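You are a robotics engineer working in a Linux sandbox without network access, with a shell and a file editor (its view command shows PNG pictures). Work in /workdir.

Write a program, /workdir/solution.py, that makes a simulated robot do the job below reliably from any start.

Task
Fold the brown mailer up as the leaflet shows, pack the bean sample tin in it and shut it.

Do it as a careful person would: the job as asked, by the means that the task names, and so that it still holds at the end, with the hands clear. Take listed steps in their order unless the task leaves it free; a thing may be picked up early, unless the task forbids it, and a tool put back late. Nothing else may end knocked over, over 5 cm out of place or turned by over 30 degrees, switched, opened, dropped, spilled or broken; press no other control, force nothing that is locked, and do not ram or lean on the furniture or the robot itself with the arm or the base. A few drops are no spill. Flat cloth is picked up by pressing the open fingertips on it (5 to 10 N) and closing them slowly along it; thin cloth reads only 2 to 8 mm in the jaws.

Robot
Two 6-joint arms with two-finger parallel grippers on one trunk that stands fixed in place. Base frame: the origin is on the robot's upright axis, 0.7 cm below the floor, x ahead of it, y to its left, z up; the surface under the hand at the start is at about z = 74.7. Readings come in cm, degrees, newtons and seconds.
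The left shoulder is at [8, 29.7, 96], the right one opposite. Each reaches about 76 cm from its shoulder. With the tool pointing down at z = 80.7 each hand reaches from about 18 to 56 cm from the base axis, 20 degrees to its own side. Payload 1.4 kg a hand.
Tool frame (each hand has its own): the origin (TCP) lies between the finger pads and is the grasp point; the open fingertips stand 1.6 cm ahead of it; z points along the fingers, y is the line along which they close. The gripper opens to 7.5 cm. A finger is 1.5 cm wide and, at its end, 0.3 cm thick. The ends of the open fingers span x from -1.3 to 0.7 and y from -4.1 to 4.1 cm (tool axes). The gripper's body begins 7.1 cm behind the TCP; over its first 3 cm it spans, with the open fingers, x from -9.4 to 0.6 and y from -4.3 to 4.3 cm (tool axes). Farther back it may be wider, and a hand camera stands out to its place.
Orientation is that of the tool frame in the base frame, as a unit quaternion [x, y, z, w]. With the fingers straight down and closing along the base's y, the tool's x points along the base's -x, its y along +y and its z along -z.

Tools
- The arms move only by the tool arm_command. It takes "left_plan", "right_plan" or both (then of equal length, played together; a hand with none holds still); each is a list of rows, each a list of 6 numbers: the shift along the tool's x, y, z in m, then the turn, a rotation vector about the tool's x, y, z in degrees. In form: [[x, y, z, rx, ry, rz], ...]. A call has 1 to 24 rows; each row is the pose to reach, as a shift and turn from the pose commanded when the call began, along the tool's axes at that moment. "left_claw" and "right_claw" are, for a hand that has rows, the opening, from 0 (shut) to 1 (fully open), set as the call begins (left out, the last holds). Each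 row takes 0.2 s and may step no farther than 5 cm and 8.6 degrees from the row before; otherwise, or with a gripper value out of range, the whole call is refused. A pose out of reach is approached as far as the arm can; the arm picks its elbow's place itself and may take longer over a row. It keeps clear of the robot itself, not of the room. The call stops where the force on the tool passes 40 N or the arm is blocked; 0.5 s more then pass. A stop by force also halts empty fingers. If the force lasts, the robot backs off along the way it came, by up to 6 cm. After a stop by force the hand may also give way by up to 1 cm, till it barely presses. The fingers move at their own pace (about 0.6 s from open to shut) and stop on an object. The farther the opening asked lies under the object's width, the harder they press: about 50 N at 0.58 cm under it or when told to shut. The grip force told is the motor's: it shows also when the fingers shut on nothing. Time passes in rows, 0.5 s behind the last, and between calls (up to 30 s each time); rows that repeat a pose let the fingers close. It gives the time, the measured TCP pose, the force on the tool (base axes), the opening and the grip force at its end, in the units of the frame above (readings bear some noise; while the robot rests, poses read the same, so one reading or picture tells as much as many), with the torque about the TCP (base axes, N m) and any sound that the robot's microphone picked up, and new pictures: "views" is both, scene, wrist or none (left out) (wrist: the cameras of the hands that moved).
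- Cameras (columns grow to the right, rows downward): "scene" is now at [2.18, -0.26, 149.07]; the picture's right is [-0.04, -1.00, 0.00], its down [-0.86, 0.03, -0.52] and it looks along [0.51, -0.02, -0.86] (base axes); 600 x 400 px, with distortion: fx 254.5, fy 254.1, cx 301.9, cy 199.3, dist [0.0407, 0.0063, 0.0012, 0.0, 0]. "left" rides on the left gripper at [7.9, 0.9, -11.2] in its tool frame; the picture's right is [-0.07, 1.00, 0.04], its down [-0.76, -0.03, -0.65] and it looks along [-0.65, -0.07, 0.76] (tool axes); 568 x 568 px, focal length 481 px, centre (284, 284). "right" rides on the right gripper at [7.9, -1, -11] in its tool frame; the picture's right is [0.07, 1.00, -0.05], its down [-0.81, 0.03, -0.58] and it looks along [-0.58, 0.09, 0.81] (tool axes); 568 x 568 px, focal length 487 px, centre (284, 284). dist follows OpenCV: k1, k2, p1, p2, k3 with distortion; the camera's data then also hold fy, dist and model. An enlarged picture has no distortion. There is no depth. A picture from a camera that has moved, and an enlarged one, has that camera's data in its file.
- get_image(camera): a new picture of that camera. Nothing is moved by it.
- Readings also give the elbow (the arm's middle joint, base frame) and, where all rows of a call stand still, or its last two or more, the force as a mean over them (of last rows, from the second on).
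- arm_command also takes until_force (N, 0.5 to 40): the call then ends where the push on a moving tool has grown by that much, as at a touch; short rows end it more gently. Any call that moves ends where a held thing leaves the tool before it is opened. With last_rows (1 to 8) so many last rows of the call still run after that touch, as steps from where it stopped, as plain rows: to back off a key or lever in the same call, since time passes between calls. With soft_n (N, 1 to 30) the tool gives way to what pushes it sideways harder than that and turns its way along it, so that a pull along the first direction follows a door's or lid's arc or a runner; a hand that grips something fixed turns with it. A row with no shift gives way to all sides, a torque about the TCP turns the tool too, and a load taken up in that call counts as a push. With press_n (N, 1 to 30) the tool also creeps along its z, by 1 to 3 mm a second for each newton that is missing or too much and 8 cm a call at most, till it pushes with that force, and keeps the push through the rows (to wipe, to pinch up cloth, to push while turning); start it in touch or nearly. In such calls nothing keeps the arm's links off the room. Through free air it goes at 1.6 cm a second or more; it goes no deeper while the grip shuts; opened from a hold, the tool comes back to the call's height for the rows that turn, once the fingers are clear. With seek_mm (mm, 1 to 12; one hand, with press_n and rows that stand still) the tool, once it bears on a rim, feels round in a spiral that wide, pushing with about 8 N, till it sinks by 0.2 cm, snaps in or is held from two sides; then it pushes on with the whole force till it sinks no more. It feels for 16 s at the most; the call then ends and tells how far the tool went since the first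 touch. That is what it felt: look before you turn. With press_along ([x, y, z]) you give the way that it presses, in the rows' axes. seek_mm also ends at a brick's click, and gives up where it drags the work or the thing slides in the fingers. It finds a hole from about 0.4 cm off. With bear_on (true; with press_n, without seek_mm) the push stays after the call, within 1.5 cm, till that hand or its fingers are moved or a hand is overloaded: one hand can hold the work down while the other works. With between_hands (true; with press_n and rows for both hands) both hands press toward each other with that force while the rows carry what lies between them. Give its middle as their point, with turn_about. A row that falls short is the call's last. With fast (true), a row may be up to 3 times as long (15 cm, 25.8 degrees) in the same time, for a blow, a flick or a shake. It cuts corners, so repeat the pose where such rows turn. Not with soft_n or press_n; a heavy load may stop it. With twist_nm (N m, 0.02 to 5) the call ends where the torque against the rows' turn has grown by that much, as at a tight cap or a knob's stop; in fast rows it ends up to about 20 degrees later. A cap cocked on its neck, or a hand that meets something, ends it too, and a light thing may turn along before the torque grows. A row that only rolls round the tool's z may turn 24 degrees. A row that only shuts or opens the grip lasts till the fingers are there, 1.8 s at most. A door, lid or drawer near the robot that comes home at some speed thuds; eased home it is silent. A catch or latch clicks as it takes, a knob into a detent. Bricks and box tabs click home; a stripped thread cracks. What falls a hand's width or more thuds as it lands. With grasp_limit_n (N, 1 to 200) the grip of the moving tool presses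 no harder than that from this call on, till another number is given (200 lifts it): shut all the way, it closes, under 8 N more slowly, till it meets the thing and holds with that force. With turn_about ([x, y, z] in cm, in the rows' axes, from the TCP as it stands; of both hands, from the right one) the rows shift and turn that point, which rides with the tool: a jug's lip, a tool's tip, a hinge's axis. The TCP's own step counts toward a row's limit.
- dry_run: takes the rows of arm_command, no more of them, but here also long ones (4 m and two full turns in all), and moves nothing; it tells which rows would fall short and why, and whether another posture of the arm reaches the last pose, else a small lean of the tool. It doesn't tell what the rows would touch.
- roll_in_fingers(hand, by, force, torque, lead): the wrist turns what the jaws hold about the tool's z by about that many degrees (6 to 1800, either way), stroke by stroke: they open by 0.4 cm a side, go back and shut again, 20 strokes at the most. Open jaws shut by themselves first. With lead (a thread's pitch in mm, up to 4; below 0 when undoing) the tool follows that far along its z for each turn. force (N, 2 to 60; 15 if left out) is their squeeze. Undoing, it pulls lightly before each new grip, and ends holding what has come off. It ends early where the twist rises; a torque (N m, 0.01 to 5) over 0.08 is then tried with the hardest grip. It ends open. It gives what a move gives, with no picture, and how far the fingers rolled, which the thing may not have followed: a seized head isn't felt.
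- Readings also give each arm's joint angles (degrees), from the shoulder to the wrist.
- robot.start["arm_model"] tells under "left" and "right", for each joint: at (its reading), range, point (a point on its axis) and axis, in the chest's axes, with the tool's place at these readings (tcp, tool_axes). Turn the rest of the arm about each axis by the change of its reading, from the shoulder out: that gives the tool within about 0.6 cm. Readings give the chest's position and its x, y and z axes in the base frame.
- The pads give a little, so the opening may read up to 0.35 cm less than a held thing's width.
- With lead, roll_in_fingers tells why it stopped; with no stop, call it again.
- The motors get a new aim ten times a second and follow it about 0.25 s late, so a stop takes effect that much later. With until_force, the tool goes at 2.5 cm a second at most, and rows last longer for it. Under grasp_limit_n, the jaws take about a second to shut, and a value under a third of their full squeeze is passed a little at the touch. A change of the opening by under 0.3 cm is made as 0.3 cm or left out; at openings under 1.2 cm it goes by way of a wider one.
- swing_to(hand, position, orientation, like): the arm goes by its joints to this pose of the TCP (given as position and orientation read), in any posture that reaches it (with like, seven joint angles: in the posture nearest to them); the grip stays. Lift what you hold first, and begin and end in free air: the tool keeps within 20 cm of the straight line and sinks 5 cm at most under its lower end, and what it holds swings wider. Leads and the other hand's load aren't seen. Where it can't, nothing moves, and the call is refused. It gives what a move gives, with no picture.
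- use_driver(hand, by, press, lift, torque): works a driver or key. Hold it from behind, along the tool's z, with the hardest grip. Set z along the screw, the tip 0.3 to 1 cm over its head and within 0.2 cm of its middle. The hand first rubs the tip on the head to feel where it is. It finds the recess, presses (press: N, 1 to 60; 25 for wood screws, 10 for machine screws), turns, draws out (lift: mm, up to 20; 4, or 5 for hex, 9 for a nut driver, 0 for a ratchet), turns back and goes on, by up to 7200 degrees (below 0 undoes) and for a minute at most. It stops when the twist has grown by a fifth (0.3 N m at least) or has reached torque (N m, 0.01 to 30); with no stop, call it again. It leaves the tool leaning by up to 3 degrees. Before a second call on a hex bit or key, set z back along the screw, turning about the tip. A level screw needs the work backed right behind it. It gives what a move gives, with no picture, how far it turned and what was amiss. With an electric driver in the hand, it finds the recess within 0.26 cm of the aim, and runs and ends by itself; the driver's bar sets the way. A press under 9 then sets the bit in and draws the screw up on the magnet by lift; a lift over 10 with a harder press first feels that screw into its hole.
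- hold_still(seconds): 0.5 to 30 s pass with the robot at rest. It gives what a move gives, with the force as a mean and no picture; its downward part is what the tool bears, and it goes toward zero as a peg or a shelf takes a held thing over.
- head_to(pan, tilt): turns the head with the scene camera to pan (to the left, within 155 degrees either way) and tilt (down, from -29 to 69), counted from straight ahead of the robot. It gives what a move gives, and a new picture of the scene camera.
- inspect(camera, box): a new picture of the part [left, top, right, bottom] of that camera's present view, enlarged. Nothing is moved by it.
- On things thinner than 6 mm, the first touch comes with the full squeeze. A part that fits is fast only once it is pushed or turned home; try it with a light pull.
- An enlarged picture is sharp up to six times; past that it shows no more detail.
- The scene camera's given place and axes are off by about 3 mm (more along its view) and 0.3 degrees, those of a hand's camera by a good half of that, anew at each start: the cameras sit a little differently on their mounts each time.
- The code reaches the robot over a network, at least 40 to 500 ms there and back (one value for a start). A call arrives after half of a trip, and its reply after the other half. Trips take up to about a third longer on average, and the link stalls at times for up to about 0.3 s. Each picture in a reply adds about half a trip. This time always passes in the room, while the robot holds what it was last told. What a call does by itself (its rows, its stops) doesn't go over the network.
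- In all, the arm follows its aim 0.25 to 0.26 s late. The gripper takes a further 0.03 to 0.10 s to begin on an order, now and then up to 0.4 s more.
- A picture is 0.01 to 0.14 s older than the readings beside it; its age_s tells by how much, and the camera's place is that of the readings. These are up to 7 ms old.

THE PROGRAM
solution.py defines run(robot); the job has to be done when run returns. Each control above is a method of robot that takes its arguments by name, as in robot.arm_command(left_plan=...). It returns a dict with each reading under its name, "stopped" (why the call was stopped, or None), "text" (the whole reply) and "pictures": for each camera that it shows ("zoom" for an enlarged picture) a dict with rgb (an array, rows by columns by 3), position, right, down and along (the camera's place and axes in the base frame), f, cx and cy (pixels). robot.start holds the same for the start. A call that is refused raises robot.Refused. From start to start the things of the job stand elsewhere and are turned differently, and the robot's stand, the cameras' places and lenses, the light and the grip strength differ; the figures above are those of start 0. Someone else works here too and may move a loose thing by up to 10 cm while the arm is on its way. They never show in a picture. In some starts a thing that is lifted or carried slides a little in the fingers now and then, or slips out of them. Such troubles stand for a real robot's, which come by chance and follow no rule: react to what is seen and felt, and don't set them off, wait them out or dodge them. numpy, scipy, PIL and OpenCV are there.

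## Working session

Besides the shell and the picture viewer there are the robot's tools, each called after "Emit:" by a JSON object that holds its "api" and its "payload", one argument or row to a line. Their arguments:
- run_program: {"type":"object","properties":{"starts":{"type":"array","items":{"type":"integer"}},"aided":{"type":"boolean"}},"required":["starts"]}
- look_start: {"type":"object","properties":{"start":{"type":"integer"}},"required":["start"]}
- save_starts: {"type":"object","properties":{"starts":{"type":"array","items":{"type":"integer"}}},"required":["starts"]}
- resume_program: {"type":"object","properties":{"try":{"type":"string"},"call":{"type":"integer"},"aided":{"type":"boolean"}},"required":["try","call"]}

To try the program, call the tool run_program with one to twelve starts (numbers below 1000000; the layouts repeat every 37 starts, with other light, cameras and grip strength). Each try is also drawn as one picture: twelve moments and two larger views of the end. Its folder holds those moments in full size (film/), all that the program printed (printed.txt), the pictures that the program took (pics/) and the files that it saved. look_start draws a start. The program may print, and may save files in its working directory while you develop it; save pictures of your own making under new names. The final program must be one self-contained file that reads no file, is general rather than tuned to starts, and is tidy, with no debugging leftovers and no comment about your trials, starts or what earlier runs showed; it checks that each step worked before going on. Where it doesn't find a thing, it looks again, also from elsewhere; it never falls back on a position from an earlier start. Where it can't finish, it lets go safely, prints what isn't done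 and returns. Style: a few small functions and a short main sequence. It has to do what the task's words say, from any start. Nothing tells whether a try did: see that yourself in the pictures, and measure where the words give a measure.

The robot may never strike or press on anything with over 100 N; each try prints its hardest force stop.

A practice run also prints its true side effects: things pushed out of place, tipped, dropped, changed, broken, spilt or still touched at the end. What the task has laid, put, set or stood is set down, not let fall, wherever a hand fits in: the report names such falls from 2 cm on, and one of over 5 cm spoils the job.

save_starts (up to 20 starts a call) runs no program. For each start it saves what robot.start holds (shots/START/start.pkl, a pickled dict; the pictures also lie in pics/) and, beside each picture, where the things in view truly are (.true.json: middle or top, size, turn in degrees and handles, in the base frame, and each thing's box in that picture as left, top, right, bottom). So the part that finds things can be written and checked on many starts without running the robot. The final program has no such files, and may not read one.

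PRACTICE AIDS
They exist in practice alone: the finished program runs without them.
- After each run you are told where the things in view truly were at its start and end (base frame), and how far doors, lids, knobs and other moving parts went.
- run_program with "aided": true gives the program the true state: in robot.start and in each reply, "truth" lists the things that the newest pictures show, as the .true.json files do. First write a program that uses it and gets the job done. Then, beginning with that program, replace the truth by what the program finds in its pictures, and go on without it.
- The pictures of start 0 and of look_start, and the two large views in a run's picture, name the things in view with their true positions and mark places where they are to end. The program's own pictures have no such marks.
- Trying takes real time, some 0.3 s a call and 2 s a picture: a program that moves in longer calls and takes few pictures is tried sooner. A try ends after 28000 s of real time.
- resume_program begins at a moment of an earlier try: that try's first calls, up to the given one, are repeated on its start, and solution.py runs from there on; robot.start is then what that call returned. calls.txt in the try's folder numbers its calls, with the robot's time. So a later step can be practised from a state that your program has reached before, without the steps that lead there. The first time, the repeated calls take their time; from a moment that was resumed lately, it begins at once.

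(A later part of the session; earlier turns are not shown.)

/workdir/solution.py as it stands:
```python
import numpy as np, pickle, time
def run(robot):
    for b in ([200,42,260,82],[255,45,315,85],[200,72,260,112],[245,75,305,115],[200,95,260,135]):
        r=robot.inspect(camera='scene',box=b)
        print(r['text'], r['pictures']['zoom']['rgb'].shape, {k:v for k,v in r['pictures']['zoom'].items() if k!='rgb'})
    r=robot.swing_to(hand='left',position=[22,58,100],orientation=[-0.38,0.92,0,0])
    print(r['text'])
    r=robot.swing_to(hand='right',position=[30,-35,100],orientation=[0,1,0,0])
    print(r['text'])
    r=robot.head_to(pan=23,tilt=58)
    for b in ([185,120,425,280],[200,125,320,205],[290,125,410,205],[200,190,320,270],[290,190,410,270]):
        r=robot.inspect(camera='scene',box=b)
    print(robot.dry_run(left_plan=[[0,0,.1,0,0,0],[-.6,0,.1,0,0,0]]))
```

Emit:
{"api": "run_program", "payload": {
  "starts": [0],
  "aided": true
}}

```text
start 0: the program ran to its end; ended at 8 s after 14 calls; force stops 0; side effects: none; picture: runs/003_start0/film.png
truly, at the start (base frame, cm): brown mailer middle [40.6, 20.1, 74.8], turned -98.0 degrees; bean sample tin middle [40.4, -21.3, 76.4], turned -19.0 degrees; brown mailer inside top [41.0, 20.1, 75.0], turned -98.0 degrees; brown mailer front wall middle [30.9, 21.6, 74.8], turned to 0.0 degrees (shut 90.0, open 0.0); brown mailer right inner wall middle [37.6, -0.6, 74.8], turned to 0.0 degrees (shut 90.0, open 0.0); brown mailer right wall top middle [38.0, 2.8, 74.8], turned to 0.0 degrees (shut 90.0, open 0.0); brown mailer right front ear middle [29.1, 8.2, 74.8], turned to -0.0 degrees (shut 90.0, open 0.0); brown mailer left front ear middle [33.0, 34.9, 74.8], turned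 to -0.0 degrees (shut 90.0, open 0.0); brown mailer right outer wall middle [38.6, 6.3, 74.8], turned to 0.0 degrees (shut 90.0, open 0.0); brown mailer left outer wall middle [42.6, 34.0, 74.8], turned to 0.0 degrees (shut 90.0, open 0.0); brown mailer left wall top middle [43.1, 37.4, 74.8], turned to 0.0 degrees (shut 90.0, open 0.0); brown mailer left inner wall middle [43.6, 40.8, 74.8], turned to 0.0 degrees (shut 90.0, open 0.0); brown mailer back wall middle [50.3, 18.7, 74.8], turned to -0.0 degrees (shut 90.0, open 0.0); brown mailer right back ear middle [48.2, 5.4, 74.8], turned to 0.0 degrees (shut 90.0, open 0.0); brown mailer left back ear middle [52.1, 32.1, 74.8], turned to 0.0 degrees (shut 90.0, open 0.0); brown mailer lid middle [59.8, 17.3, 74.8], turned to -0.0 degrees (shut 90.0, open 0.0)
truly, at the end (base frame, cm): brown mailer middle [40.6, 20.1, 74.8], turned -98.0 degrees; bean sample tin middle [40.4, -21.3, 76.4], turned -19.0 degrees; brown mailer inside top [41.0, 20.1, 75.0], turned -98.0 degrees; brown mailer left front ear middle [33.0, 34.9, 74.8], turned to -0.0 degrees (shut 90.0, open 0.0); brown mailer left inner wall middle [43.6, 40.8, 74.8], turned to 0.0 degrees (shut 90.0, open 0.0); brown mailer left wall top middle [43.1, 37.4, 74.8], turned to 0.0 degrees (shut 90.0, open 0.0); brown mailer left outer wall middle [42.6, 34.0, 74.8], turned to 0.0 degrees (shut 90.0, open 0.0); brown mailer right inner wall middle [37.6, -0.6, 74.8], turned to 0.0 degrees (shut 90.0, open 0.0)
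truly, parts that move: brown mailer front wall turns from 90 (shut) to 0 (open) degrees: 0 at the start, 0 to 0 on the way, 0 at the end; brown mailer right inner wall turns from 90 (shut) to 0 (open) degrees: 0 at the start, 0 to 0 on the way, 0 at the end; brown mailer right wall top turns from 90 (shut) to 0 (open) degrees: 0 at the start, 0 to 0 on the way, 0 at the end; brown mailer right front ear turns from 90 (shut) to 0 (open) degrees: -0 at the start, -0 to -0 on the way, -0 at the end; brown mailer left front ear turns from 90 (shut) to 0 (open) degrees: -0 at the start, -0 to -0 on the way, -0 at the end; brown mailer right outer wall turns from 90 (shut) to 0 (open) degrees: 0 at the start, 0 to 0 on the way, 0 at the end; brown mailer left outer wall turns from 90 (shut) to 0 (open) degrees: 0 at the start, 0 to 0 on the way, 0 at the end; brown mailer left wall top turns from 90 (shut) to 0 (open) degrees: 0 at the start, 0 to 0 on the way, 0 at the end
8, 58.09, 100.06]
left_orientation: [-0.39, 0.921, 0.012, 0.004]
left_ft_force: [-4.5, -5.4, -3.8]
left_torque: [0.12, -0.02, 0.07]
left_finger_gap: 7.49
left_finger_force: 0.2
left_joint angles: [-58.6, 19.9, 0.0, 76.2, 82.7, 90.8, -12.7]
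left_elbow: [11.71, 39.4, 120.8]
right_position: [30.98, -35.31, 99.81]
right_orientation: [0.023, 1.0, -0.011, 0.008]
right_ft_force: [4.5, 0.5, 2.3]
right_torque: [-0.06, -0.06, -0.04]
right_finger_gap: 7.49
right_finger_force: 0.0
right_joint angles: [-10.0, 4.9, 0.0, 95.3, 78.8, 91.1, -7.4]
right_elbow: [10.2, -30.72, 122.3]
chest position: [-0.01, -0.01, 96.0]
chest axes: [[1.0, -0.0001, 0.0], [0.0001, 1.0, 0.0], [0.0, 0.0, 1.0]]
head pan, tilt: [-2.2, 59.0]
{'stopped': None, 'text': 'left hand would fall short: row 2 (row 2: joint 4 at its end (1 is at the shoulder); short by 46.1 cm and 0.0 degrees; no clear posture reaches the last pose from here)', 'left hand would fall short': 'row 2 (row 2: joint 4 at its end (1 is at the shoulder); short by 46.1 cm and 0.0 degrees; no clear posture reaches the last pose from here)', 'truth': [{'name': 'brown mailer', 'centre': [40.6, 20.1, 74.8], 'size': [21.6, 13.3, 0.3], 'yaw': -98.0, 'tilt': 0, 'foot_top_z': [74.7, 75.0]}, {'name': 'bean sample tin', 'centre': [40.4, -21.3, 76.4], 'size': [12.5, 5.5, 3.4], 'yaw': -19.0, 'tilt': 0, 'foot_top_z': [74.7, 78.1]}, {'name': 'brown mailer inside', 'top': [41.0, 20.1, 75.0], 'size': [17.2, 10.6], 'yaw': -98.0}, {'name': 'brown mailer left front ear', 'centre': [33.0, 34.9, 74.8], 'handles': [[33.7, 37.3, 74.8]], 'moves': 'turns', 'axis': [0.99, -0.14, 0.0], 'pivot': [32.3, 32.0, 74.8], 'now': -0.0, 'shut_open': [90.0, 0.0]}, {'name': 'brown mailer left inner wall', 'centre': [43.6, 40.8, 74.8], 'handles': [[43.9, 43.1, 74.8]], 'moves': 'turns', 'axis': [0.99, -0.14, 0.0], 'pivot': [43.2, 37.8, 74.8], 'now': 0.0, 'shut_open': [90.0, 0.0]}, {'name': 'brown mailer left wall top', 'centre': [43.1, 37.4, 74.8], 'moves': 'turns', 'axis': [0.99, -0.14, 0.0], 'pivot': [43.1, 37.1, 74.8],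 'now': 0.0, 'shut_open': [90.0, 0.0]}, {'name': 'brown mailer left outer wall', 'centre': [42.6, 34.0, 74.8], 'moves': 'turns', 'axis': [0.99, -0.14, 0.0], 'pivot': [42.1, 30.9, 74.8], 'now': 0.0, 'shut_open': [90.0, 0.0]}, {'name': 'brown mailer right inner wall', 'centre': [37.6, -0.6, 74.8], 'handles': [[37.2, -2.9, 74.8]], 'moves': 'turns', 'axis': [-0.99, 0.14, 0.0], 'pivot': [38.0, 2.5, 74.8], 'now': 0.0, 'shut_open': [90.0, 0.0]}], 'pictures': {}}
```

```bash
cd /workdir; ls runs/003_start0/pics | grep png | tr '\n' ' '; head -c 900 runs/003_start0/printed.txt; cat > mont.py <<'E'
import sys, numpy as np
from PIL import Image, ImageDraw
def mont(files,out,cols=3,scale=1.0,gain=1.0):
    ims=[Image.open(f).convert('RGB') for f in files]
    ims=[i.resize((int(i.width*scale),int(i.height*scale)),Image.LANCZOS) for i in ims]
    w=max(i.width for i in ims);h=max(i.height for i in ims)
    rows=(len(ims)+cols-1)//cols
    M=Image.new('RGB',(w*cols,h*rows))
    for k,i in enumerate(ims):
        a=np.asarray(i).astype(float)
        g=gain if gain>0 else min(2.5,115/max(1,a.mean()))
        i=Image.fromarray(np.clip(a*g,0,255).astype(np.uint8))
        ImageDraw.Draw(i).text((3,3),files[k].split('/')[-1],fill=(255,255,0))
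        M.paste(i,((k%cols)*w,(k//cols)*h))
    M.save(out)
if __name__=='__main__':
    mont(sys.argv[5:],sys.argv[1],int(sys.argv[2]),float(sys.argv[3]),float(sys.argv[4]))
E
python3 mont.py /tmp/a.png 2 1.2 1.8 runs/003_start0/pics/00[1-4]_zoom.png; python3 mont.py /tmp/b.png 2 1.2 1.8 runs/003_start0/pics/00[89]_zoom.png runs/003_start0/pics/01[01]_zoom.png
```

```text
000_left.png 000_right.png 000_scene.png 001_zoom.png 002_zoom.png 003_zoom.png 004_zoom.png 005_zoom.png 008_scene.png 009_zoom.png 010_zoom.png 011_zoom.png 012_zoom.png 013_zoom.png 10.06 times; it has an f, cx and cy of its own (396, 600, 3) {'position': array([  2.18,  -0.26, 149.07]), 'right': array([-0.038 , -0.9993,  0.    ]), 'down': array([-0.8565,  0.0326, -0.5151]), 'along': array([ 0.5147, -0.0196, -0.8572]), 'f': 2561.2, 'cx': 1013.0, 'cy': 1562.2, 'age_s': 0.042}
10.08 times; it has an f, cx and cy of its own (396, 600, 3) {'position': array([  2.18,  -0.26, 149.07]), 'right': array([-0.038 , -0.9993,  0.    ]), 'down': array([-0.8565,  0.0326, -0.5151]), 'along': array([ 0.5147, -0.0196, -0.8572]), 'f': 2566.4, 'cx': 469.0, 'cy': 1539.4, 'age_s': 0.056}
9.98 times; it has an f, cx and cy of its own (396, 600, 3) {'position': array([  2.18,  -0.26, 149.07]), 'right': array([-0.038 , -0.9993,  0.    ]), 'down': array([-0.8565,  0.0326, -0.5151]), 'along': array([ 0.5147, -0.0196, -0.8572]), 'f': 2540.8, 'cx': 1010.0, 'cy': 1260.6, 'age_s': 0.048}
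10.02 ti
```

View /tmp/a.png

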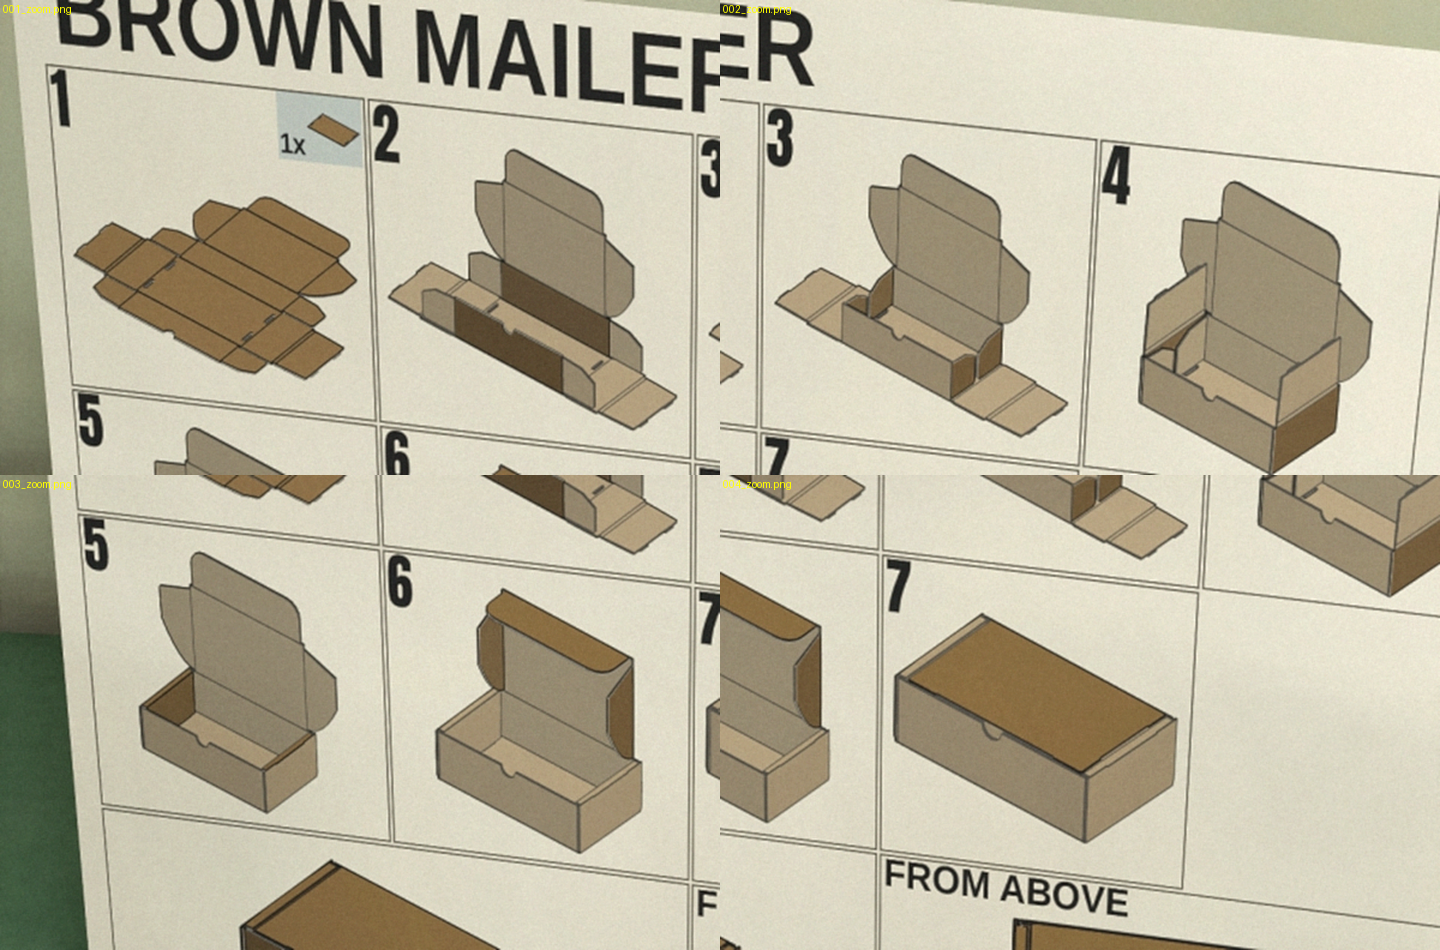

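View /tmp/b.png

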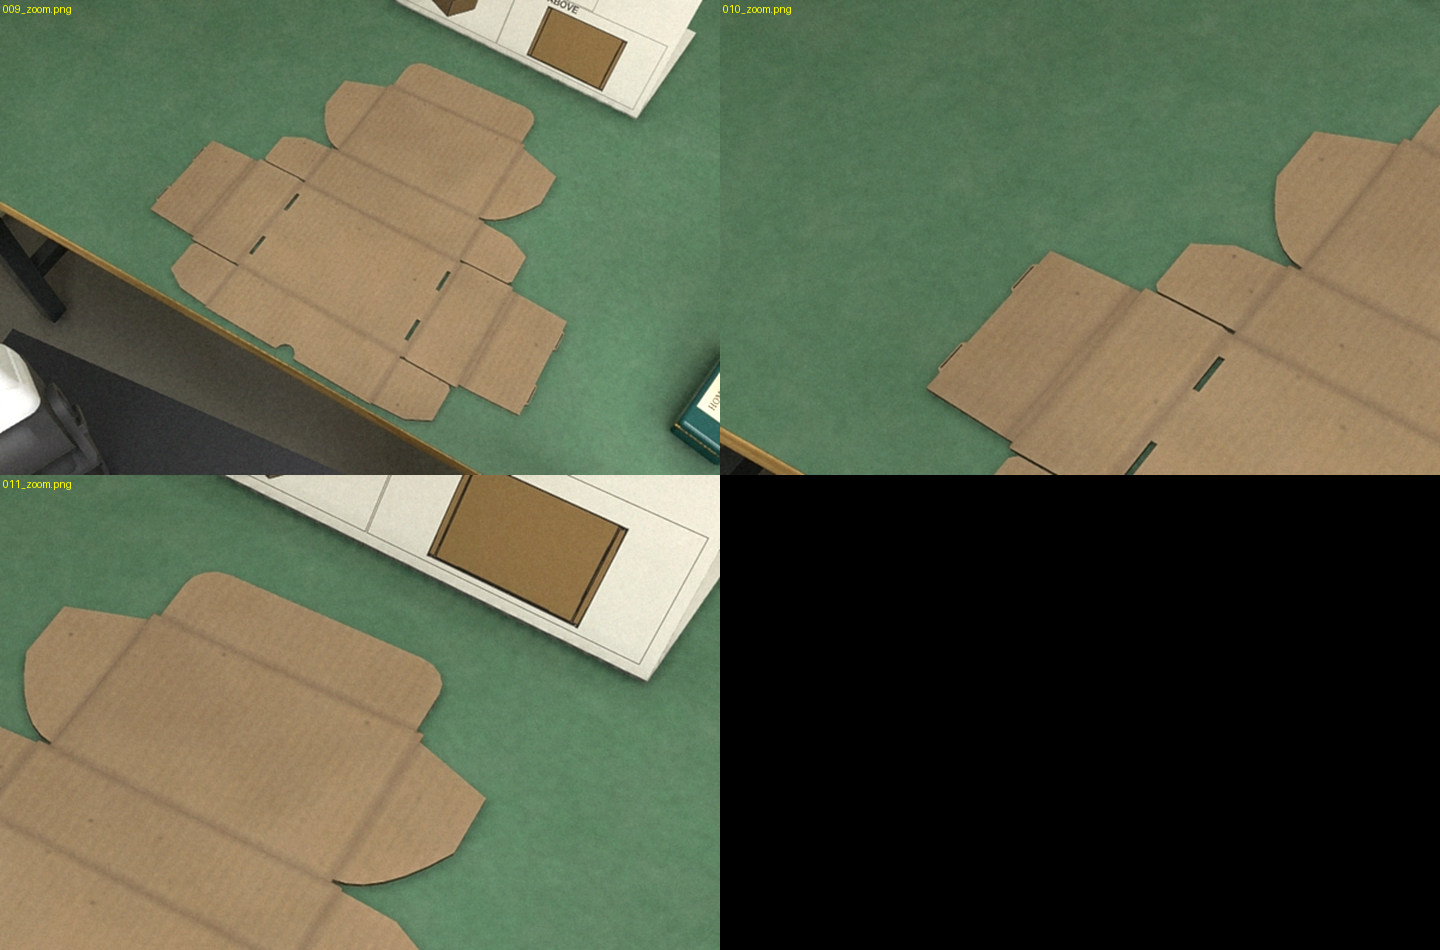

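```bash
cd /workdir; which gcc g++ cc; python3 -c "
import numpy,scipy,cv2,PIL;print(numpy.__version__,scipy.__version__,cv2.__version__)
import importlib
for m in ['matplotlib','numba','sklearn','skimage']:
    print(m, importlib.util.find_spec(m) is not None)
"
cat > dev.py <<'E'
import json, numpy as np, cv2
from PIL import Image
def load(p):
    d=json.load(open(p.replace('.png','.json')))
    d={k:(np.array(v) if isinstance(v,list) else v) for k,v in d.items()}
    d['rgb']=np.asarray(Image.open(p).convert('RGB'))
    return d
def proj(c,P):
    P=np.asarray(P,float)-c['position']
    z=P@c['along'];x=P@c['right']/z;y=P@c['down']/z
    if 'dist' in c:
        k1,k2,p1,p2,k3=c['dist'];r=x*x+y*y;s=1+k1*r+k2*r*r+k3*r**3
        x,y=x*s+2*p1*x*y+p2*(r+2*x*x),y*s+p1*(r+2*y*y)+2*p2*x*y
    return np.stack([c['f']*x+c['cx'],c.get('fy',c['f'])*y+c['cy']],-1)
E
cat > /tmp/r.py <<'E'
import sys;sys.path.insert(0,'/workdir')
from dev import *
a=np.radians(-98.2);U=np.array([np.cos(a),np.sin(a),0]);V=np.array([-np.sin(a),np.cos(a),0]);O=np.array([40.6,20.15,75.0])
S=28
u,v=np.meshgrid(np.arange(-27*S,27*S)/S,np.arange(34*S,-15*S,-1)/S)
P=O+u[...,None]*U+v[...,None]*V
out=np.zeros(u.shape+(3,),np.uint8)
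for n in (9,10,11,12,13):
    c=load(f'runs/003_start0/pics/{n:03d}_zoom.png')
    p=(proj(c,P)-.5).astype(np.float32)
    im=cv2.remap(c['rgb'],p[...,0],p[...,1],cv2.INTER_CUBIC)
    ok=(p[...,0]>2)&(p[...,0]<597)&(p[...,1]>2)&(p[...,1]<393)
    out[ok]=np.clip(im[ok]*1.9,0,255)
for k in range(-26,27,2):
    x=(k+27)*S;out[::4,x]=255;cv2.putText(out,str(k),(x+2,12),0,.45,(255,255,0))
for k in range(-14,34,2):
    y=(34-k)*S;out[y,::4]=255;cv2.putText(out,str(k),(2,y-2),0,.45,(255,255,0))
Image.fromarray(out).save('/tmp/a.png')
E
python3 /tmp/r.py
```

```text
2.3.5 1.16.1 4.12.0
matplotlib False
numba False
sklearn False
skimage Falsewhich: no gcc in (/usr/local/sbin:/usr/local/bin:/usr/sbin:/usr/bin:/sbin:/bin)
which: no g++ in (/usr/local/sbin:/usr/local/bin:/usr/sbin:/usr/bin:/sbin:/bin)
which: no cc in (/usr/local/sbin:/usr/local/bin:/usr/sbin:/usr/bin:/sbin:/bin)
```

View /tmp/a.png

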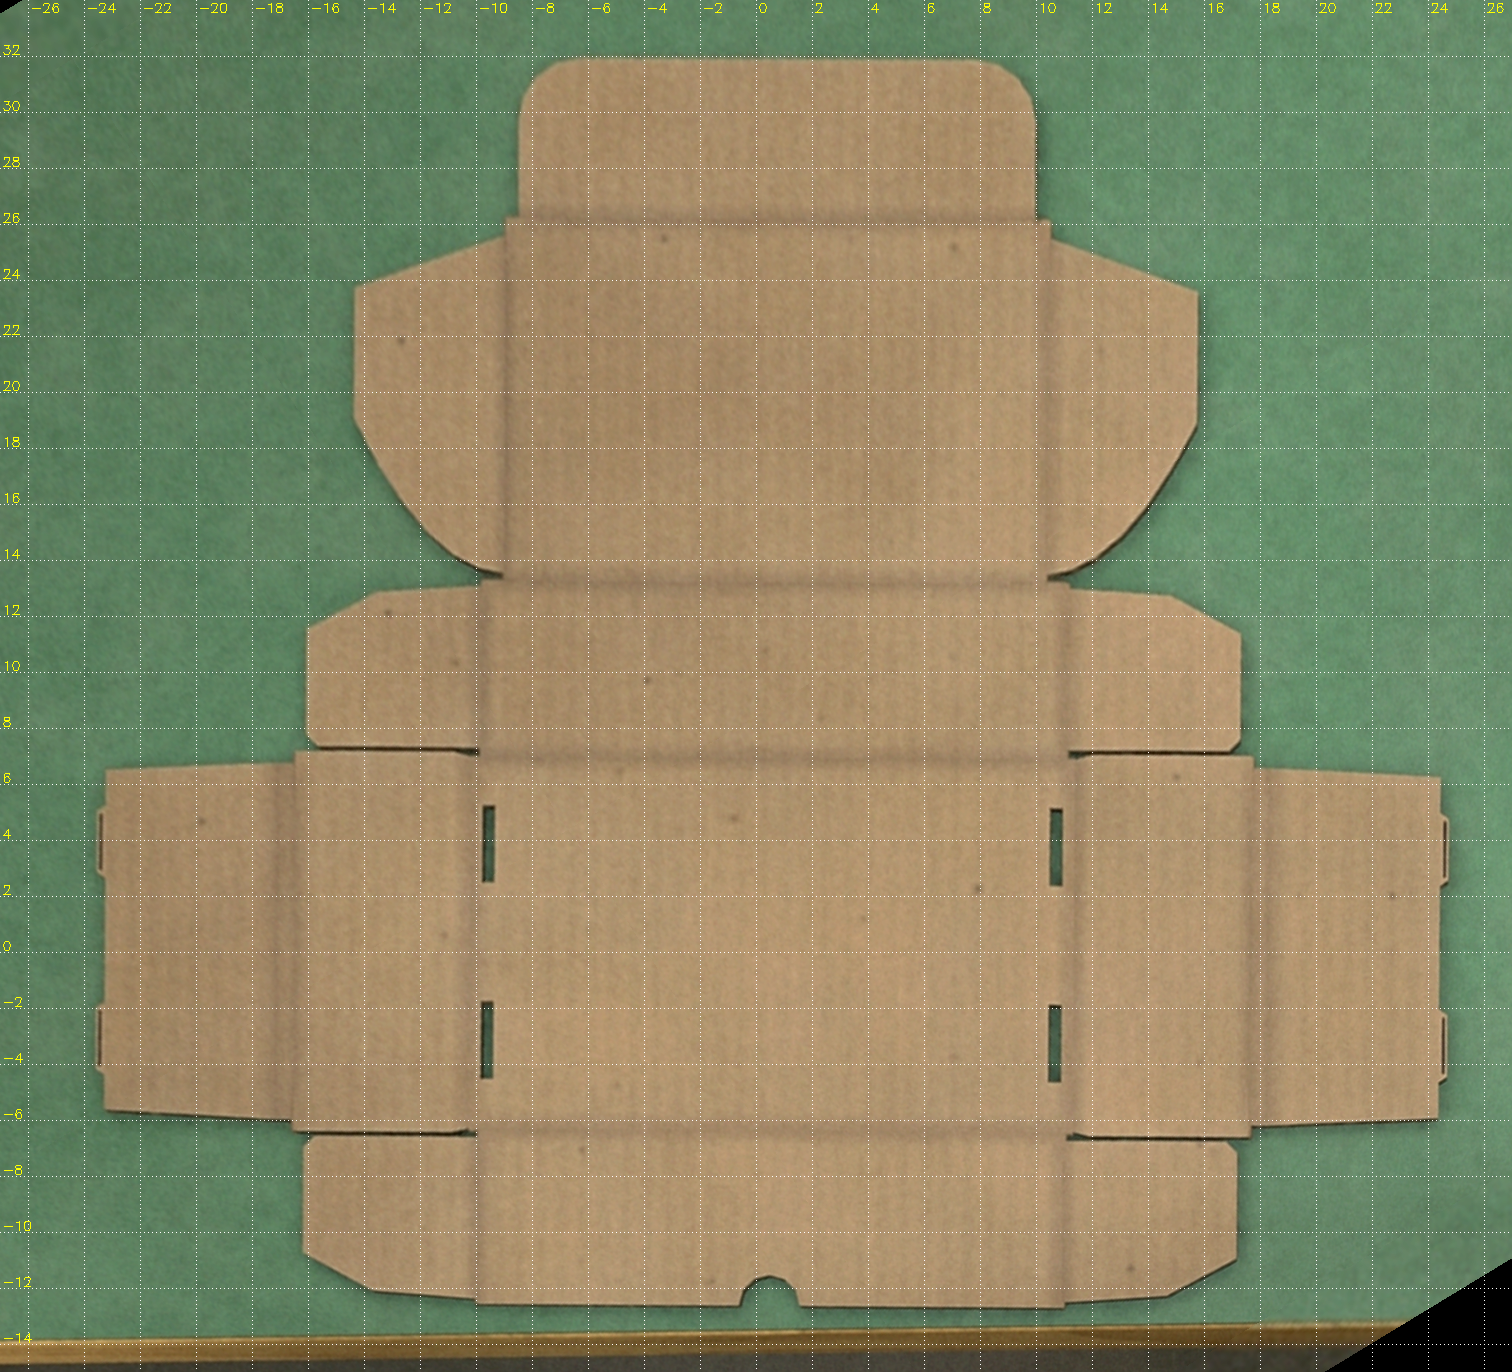

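```bash
cd /workdir
cat > lib0.py <<'E'
import numpy as np, cv2, time, pickle
from scipy.spatial.transform import Rotation as Rot
def unit(v):
    v=np.asarray(v,float);return v/np.linalg.norm(v)
def rot(axis,deg): return Rot.from_rotvec(unit(axis)*np.radians(deg)).as_matrix()
def aim(z,x):
    z=unit(z);x=unit(np.asarray(x,float)-z*np.dot(x,z));return np.column_stack([x,np.cross(z,x),z])
def rv(R): return Rot.from_matrix(R).as_rotvec(degrees=True)
SIDE={'left':1,'right':-1}
LO=np.array([-148,-88,2,-88,2,-118.]);HI=np.array([173,118,175,88,178,118.])
def ik(h,p,R):
    s=SIDE[h];W=np.asarray(p,float)-4.4*R[:,0]-16.8*R[:,2]
    d=W-[6,30*s,96];a=np.arctan2(d[1],d[0]);e=np.array([np.cos(a),np.sin(a),0]);n=np.array([-e[1],e[0],0]);up=np.array([0,0,1.])
    z=R[:,2];side=np.arcsin(np.clip(z@n,-1,1));pitch=np.arctan2(z@e,z[2])%(2*np.pi)
    f=np.sin(pitch)*e+np.cos(pitch)*up
    r,hh=d@e-2-7.39*np.sin(pitch),d[2]-7.39*np.cos(pitch)
    D=np.hypot(r,hh);c=(D*D-26.4**2-25.22**2)/(2*26.4*25.22)
    b=np.arccos(np.clip(c,-1,1));q2=np.arctan2(r,hh)-np.arctan2(25.22*np.sin(b),26.4+25.22*np.cos(b))
    x0=np.cross(n,f);roll=np.arctan2(np.cross(x0,R[:,0])@z,x0@R[:,0])
    q4=b+np.radians(13.76)
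    q=np.degrees([-s*a,q2,q4,pitch-q2-q4,np.pi/2+s*side,-s*roll])
    S=np.array([6,30*s,96])+2*e
    pts=np.array([S,S+26.4*(np.sin(q2)*e+np.cos(q2)*up),W-7.39*f,W])
    return q,min((q-LO).min(),(HI-q).min(),(51.6-D)*5),pts
class Bot:
    def __init__(s,robot):
        s.robot=robot;s.r=robot.start;s.cmd={h:s.pose(h) for h in SIDE}
    def pose(s,h): return np.array(s.r[h+'_position']),Rot.from_quat(s.r[h+'_orientation']).as_matrix()
    def force(s,h): return np.array(s.r[h+'_ft_force'])
    def show(s,h,tag=''):
        p,R=s.pose(h);c,C=s.cmd[h]
        print(tag,h[0],'t',s.r['t'],'p',p,'dp',np.round(p-c,2),'dR',np.round(rv(R@C.T),1),'F',s.force(h),s.r['stopped'] or '')
    def move(s,left=None,right=None,step=3.5,turn=7.,hold=0,**kw):
        paths={}
        for h,w in (('left',left),('right',right)):
            if w is None: continue
            if isinstance(w,tuple): w=[w]
            p,R=s.cmd[h];out=[]
            for q,Q in w:
                q=np.asarray(q,float);v=rv(R.T@Q);n=int(max(1,np.ceil(np.linalg.norm(q-p)/step),np.ceil(np.linalg.norm(v)/turn)))
                out+=[(p+(q-p)*k/n,R@Rot.from_rotvec(v*k/n,degrees=True).as_matrix()) for k in range(1,n+1)]
                p,R=q,Q
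            paths[h]=out
        n=max(map(len,paths.values()))+hold
        for h in paths: paths[h]+=[paths[h][-1]]*(n-len(paths[h]))
        for i in range(0,n,24):
            a={}
            for h in paths:
                p,R=s.cmd[h]
                a[h+'_plan']=[[*map(float,R.T@(q-p)/100),*map(float,rv(R.T@Q))] for q,Q in paths[h][i:i+24]]
            s.r=s.robot.arm_command(**a,**kw)
            if s.r['stopped']:
                print('STOP',s.r['stopped'])
                for h in paths: s.cmd[h]=s.pose(h)
                return False
            for h in paths: s.cmd[h]=paths[h][i:i+24][-1]
        return True
def proj(c,P):
    P=np.asarray(P,float)-c['position']
    z=P@c['along'];x=P@c['right']/z;y=P@c['down']/z
    if 'dist' in c:
        k1,k2,p1,p2,k3=c['dist'];r=x*x+y*y;s=1+k1*r+k2*r*r+k3*r**3
        x,y=x*s+2*p1*x*y+p2*(r+2*x*x),y*s+p1*(r+2*y*y)+2*p2*x*y
    return np.stack([c['f']*x+c['cx'],c.get('fy',c['f'])*y+c['cy']],-1)
def zoom(robot,cam,P,w):
    x,y=proj(cam,P);x=np.clip(x,w/2,600-w/2);y=np.clip(y,w/3,400-w/3)
    return robot.inspect(camera='scene',box=[int(x-w/2),int(y-w/3),int(x+w/2),int(y+w/3)])
E
cat > e1.py <<'E'
def run(robot):
    b=Bot(robot)
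    for h in SIDE: print(ik(h,*b.pose(h))[0].round(1),b.r[h+'_joint angles'])
    cam=robot.head_to(pan=0,tilt=50)['pictures']['scene']
    D=aim([0,0,-1],[-1,0,0])
    b.move(right=([30,-30,100],D));b.show('right')
    P=np.array([36,-4,112.]);view=unit(P-cam['position'])
    z=unit([0.0,-1,0]);w=unit(np.cross(view,z))
    for name,x in (('a',-view),('b',w),('c',-w),('d',view)):
        R=aim(z,x);q,m,_=ik('left',P,R);print(name,q.round(),m)
        if m<2: continue
        b.move(left=(P,R),left_claw=1,hold=2);b.show('left')
        print(ik('left',*b.pose('left'))[0].round(1),b.r['left_joint angles'],b.r['left_orientation'])
        zoom(robot,cam,P-8*z,150)
        b.move(left=(P,R),left_claw=0,hold=3);b.show('left')
        zoom(robot,cam,P-8*z,150)
        zoom(robot,cam,P-2*z,60)
    b.move(left=([40,20,90],D),views='wrist');b.show('left')
    for d in ([1,0,0],[0,1,0],[0,0,-1]):
        for k in (.3,.6,.9,1.2,2,1.7,1.4,1.1,.8,0):
            b.move(left=(np.array([40,20,90])+k*np.array(d),D));b.show('left',k)
E
cat lib0.py e1.py > solution.py; python3 -c "
from lib0 import *
P=np.array([36,-4,112.]);view=unit(P-[2,0,149]);z=unit([0,-1,0]);w=unit(np.cross(view,z))
for x in (-view,w,-w,view): print(ik('left',P,aim(z,x))[:2])
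print(ik('left',[30.88, 25.31, 97.92],Rot.from_quat([0.004, 1.0, 0.007, 0.008]).as_matrix()))
print(ik('right',[27.01, -5.22, 95.62],Rot.from_quat([-0.008, 1.0, -0.002, 0.011]).as_matrix()))
"
```

```text
(array([ 27.54534047,  13.45172045, 121.11322548, -44.56494593,
        27.54534047, 137.41950922]), np.float64(-19.419509216656337))
(array([ 27.35936527,   8.3819078 , 111.82594327, -30.20785108,
        27.35936527,  47.41950922]), np.float64(25.35936526538417))
(array([  32.73074273,    2.23307583,  133.50693901,  -45.74001484,
         32.73074273, -132.58049078]), np.float64(-14.580490783343663))
(array([ 32.4766878 ,  -3.37314472, 123.51839094, -30.14524623,
        32.4766878 , -42.58049078]), np.float64(30.47668779959171))
(array([ 9.70207779,  4.58706365, 99.49045645, 75.15023123, 90.9420078 ,
        9.23736543]), np.float64(12.849768769277247), array([[  7.97139472,  29.66294975,  96.        ],
       [ 10.05250751,  29.30714095, 122.31543976],
       [ 34.91141316,  25.05700256, 122.175677  ],
       [ 35.00959008,  25.0402172 , 114.78634824]]))
(array([44.85835454, 17.72526192, 88.86409304, 72.67037046, 91.04556958,
       43.93488684]), np.float64(15.329629539524092), array([[  7.41770543, -28.58928695,  96.        ],
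       [ 13.11515226, -22.91994092, 121.14672176],
       [ 30.97062493,  -5.15253459, 119.90182492],
       [ 31.03830465,  -5.08518868, 112.51244173]]))
```

```bash
cd /workdir; sed -i 's/np.radians(13.76)/np.radians(14.1)/' lib0.py; python3 - <<'E'
s=open('/workdir/e1.py').read()
s=s.replace("(('a',-view),('b',w),('c',-w),('d',view))","(('d',view),('b',w),('a',rot(z,-65)@w if ik('left',P,aim(z,rot(z,-65)@w))[0][5]>90 else rot(z,65)@w))")
open('/workdir/e1.py','w').write(s)
E
cat lib0.py e1.py > solution.py
```

```text
(no output)
```

Emit:
{"api": "run_program", "payload": {
  "starts": [3],
  "aided": true
}}

```text
start 3: the program ran to its end; ended at 59 s after 48 calls; force stops 0; side effects: none; picture: runs/004_start3/film.png
truly, at the start (base frame, cm): brown mailer middle [37.5, -1.5, 75.0], turned -86.0 degrees; bean sample tin middle [57.6, -26.7, 76.5], turned -24.0 degrees; brown mailer inside top [37.9, -1.5, 75.1], turned -86.0 degrees; brown mailer right inner wall middle [38.9, -22.4, 75.0], turned to 0.0 degrees (shut 90.0, open 0.0); brown mailer right wall top middle [38.6, -18.9, 75.0], turned to 0.0 degrees (shut 90.0, open 0.0); brown mailer right outer wall middle [38.4, -15.5, 75.0], turned to 0.0 degrees (shut 90.0, open 0.0); brown mailer right front ear middle [28.7, -15.6, 75.0], turned to -0.0 degrees (shut 90.0, open 0.0); brown mailer left front ear middle [26.9, 11.3, 75.0], turned to -0.0 degrees (shut 90.0, open 0.0); brown mailer front wall middle [27.7, -2.2, 75.0], turned to 0.0 degrees (shut 90.0, open 0.0); brown mailer right back ear middle [48.0, -14.3, 75.0], turned to 0.0 degrees (shut 90.0, open 0.0); brown mailer left outer wall middle [36.5, 12.5, 75.0], turned to 0.0 degrees (shut 90.0, open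 0.0); brown mailer left wall top middle [36.3, 15.9, 75.0], turned to 0.0 degrees (shut 90.0, open 0.0); brown mailer left inner wall middle [36.1, 19.4, 75.0], turned to 0.0 degrees (shut 90.0, open 0.0); brown mailer left back ear middle [46.2, 12.6, 75.0], turned to 0.0 degrees (shut 90.0, open 0.0); brown mailer back wall middle [47.3, -0.8, 75.0], turned to -0.0 degrees (shut 90.0, open 0.0); brown mailer right lid wing middle [57.8, -12.2, 75.0], turned to 0.0 degrees (shut 90.0, open 0.0)
truly, at the end (base frame, cm): brown mailer middle [37.5, -1.5, 75.0], turned -86.0 degrees; bean sample tin middle [57.6, -26.7, 76.5], turned -24.0 degrees; brown mailer inside top [37.9, -1.5, 75.1], turned -86.0 degrees; brown mailer left inner wall middle [36.1, 19.4, 75.0], turned to 0.0 degrees (shut 90.0, open 0.0); brown mailer left wall top middle [36.3, 15.9, 75.0], turned to 0.0 degrees (shut 90.0, open 0.0); brown mailer left outer wall middle [36.5, 12.5, 75.0], turned to 0.0 degrees (shut 90.0, open 0.0); brown mailer left back ear middle [46.2, 12.6, 75.0], turned to 0.0 degrees (shut 90.0, open 0.0); brown mailer left front ear middle [26.9, 11.3, 75.0], turned to -0.0 degrees (shut 90.0, open 0.0); brown mailer left lid wing middle [56.2, 11.9, 75.0], turned to 0.0 degrees (shut 90.0, open 0.0); brown mailer back wall middle [47.3, -0.8, 75.0], turned to -0.0 degrees (shut 90.0, open 0.0); brown mailer right inner wall middle [38.9, -22.4, 75.0], turned to 0.0 degrees (shut 90.0, open 0.0); brown mailer right wall top middle [38.6, -18.9, 75.0], turned to 0.0 degrees (shut 90.0, open 0.0); brown mailer right front ear middle [28.7, -15.6, 75.0], turned to -0.0 degrees (shut 90.0, open 0.0); brown mailer front wall middle [27.7, -2.2, 75.0], turned to 0.0 degrees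 (shut 90.0, open 0.0); brown mailer right outer wall middle [38.4, -15.5, 75.0], turned to 0.0 degrees (shut 90.0, open 0.0); brown mailer lid middle [56.9, -0.2, 75.0], turned to -0.0 degrees (shut 90.0, open 0.0)
truly, parts that move: brown mailer right inner wall turns from 90 (shut) to 0 (open) degrees: 0 at the start, 0 to 0 on the way, 0 at the end; brown mailer right wall top turns from 90 (shut) to 0 (open) degrees: 0 at the start, 0 to 0 on the way, 0 at the end; brown mailer right outer wall turns from 90 (shut) to 0 (open) degrees: 0 at the start, 0 to 0 on the way, 0 at the end; brown mailer right front ear turns from 90 (shut) to 0 (open) degrees: -0 at the start, -0 to -0 on the way, -0 at the end; brown mailer left front ear turns from 90 (shut) to 0 (open) degrees: -0 at the start, -0 to -0 on the way, -0 at the end; brown mailer front wall turns from 90 (shut) to 0 (open) degrees: 0 at the start, 0 to 0 on the way, 0 at the end; brown mailer right back ear turns from 90 (shut) to 0 (open) degrees: 0 at the start, 0 to 0 on the way, 0 at the end; brown mailer left outer wall turns from 90 (shut) to 0 (open) degrees: 0 at the start, 0 to 0 on the way, 0 at the end
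9.56 90.41] dp [-0.24 -0.44  0.41] dR [-1.1 -0.7  0.3] F [-8.3  1.9 -0.5] 
1.7 l t 35.2 p [41.78 19.55 90.41] dp [ 0.08 -0.45  0.41] dR [-1.1 -0.8  0.3] F [-3.1 -0.1 -0.6] 
1.4 l t 36.2 p [41.79 19.54 90.42] dp [ 0.39 -0.46  0.42] dR [-1.1 -0.8  0.3] F [ 1.8 -0.2  1. ] 
1.1 l t 37.2 p [41.35 19.6  90.11] dp [ 0.25 -0.4   0.11] dR [-0.9 -0.   0.3] F [ 5.1 -1.5  1.1] 
0.8 l t 38.1 p [40.89 19.68 89.79] dp [ 0.09 -0.32 -0.21] dR [-0.7  0.9  0.3] F [ 5.8 -1.7  1.9] 
0 l t 39.1 p [39.55 19.91 89.15] dp [-0.45 -0.09 -0.85] dR [-0.2  2.7  0.2] F [ 7.2 -1.5  0.7] 
0.3 l t 40.1 p [39.71 20.03 89.25] dp [-0.29 -0.27 -0.75] dR [-0.3  2.4  0.3] F [ 7.5 -1.8  0.7] 
0.6 l t 41.1 p [39.7  20.09 89.35] dp [-0.3  -0.51 -0.65] dR [-0.3  2.3  0.3] F [ 6.6 -3.  -0.2] 
0.9 l t 42.0 p [39.58 20.38 89.23] dp [-0.42 -0.52 -0.77] dR [-0.3  2.4  0.3] F [ 7.9 -2.9  1.1] 
1.2 l t 43.0 p [39.6  20.76 89.29] dp [-0.4  -0.44 -0.71] dR [-0.3  2.4  0.3] F [ 8.4 -3.2  1. ] 
2 l t 44.0 p [39.5  21.63 89.21] dp [-0.5  -0.37 -0.79] dR [-0.3  2.5  0.5] F [ 7.2 -2.4  1.1] 
1.7 l t 45.0 p [39.51 21.59 89.21] dp [-0.49 -0.11 -0.79] dR [-0.3  2.4  0.3] F [ 3.8 -1.7 -1. ] 
1.4 l t 45.9 p [39.45 21.47 89.2 ] dp [-0.55  0.07 -0.8 ] dR [-0.3  2.5  0.2] F [ 3.3 -0.6 -0.5] 
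1.1 l t 46.9 p [39.43 21.36 89.23] dp [-0.57  0.26 -0.77] dR [-0.3  2.5  0.1] F [ 2.   0.2 -2.2] 
0.8 l t 47.9 p [39.36 21.1  89.25] dp [-0.64  0.3  -0.75] dR [-0.3  2.5 -0.1] F [ 2.1 -0.5 -2.1] 
0 l t 48.9 p [39.16 20.28 89.21] dp [-0.84  0.28 -0.79] dR [-0.3  2.5 -0.3] F [-0.6 -0.5 -2.1] 
0.3 l t 49.8 p [39.17 20.26 89.2 ] dp [-0.83  0.26 -0.5 ] dR [-0.3  2.5 -0.2] F [ 0.7  0.5 -0.5] 
0.6 l t 50.8 p [39.27 20.23 89.18] dp [-0.73  0.23 -0.22] dR [-0.3  2.2 -0.2] F [ 0.4  0.8 -0.1] 
0.9 l t 51.8 p [39.52 20.17 89.1 ] dp [-0.48  0.17  0.  ] dR [-0.6  1.6 -0.2] F [1.8 0.8 0.5] 
1.2 l t 52.8 p [39.75 20.12 89.06] dp [-0.25  0.12  0.26] dR [-0.6  1.1 -0.2] F [3.2 0.  0.3] 
2 l t 53.8 p [39.93 20.08 88.64] dp [-0.07  0.08  0.64] dR [-0.7  0.5 -0.2] F [ 2.6 -0.8  1.3] 
1.7 l t 54.8 p [40.03 20.03 88.62] dp [0.03 0.03 0.32] dR [-0.8  0.3 -0.2] F [1.1 1.1 0.3] 
1.4 l t 55.7 p [40.01 20.04 88.64] dp [0.01 0.04 0.04] dR [-0.8  0.3 -0.2] F [-0.2  1.3 -0.8] 
1.1 l t 56.7 p [39.98 20.05 88.65] dp [-0.02  0.05 -0.25] dR [-0.8  0.5 -0.2] F [-0.4  0.9 -0.8] 
0.8 l t 57.6 p [39.93 20.06 88.66] dp [-0.07  0.06 -0.54] dR [-0.8  0.5 -0.2] F [-0.9  1.1 -1.1] 
0 l t 58.6 p [39.92 20.08 89.14] dp [-0.08  0.08 -0.86] dR [-0.7  0.8 -0.2] F [-3.   1.4 -2.8]
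```

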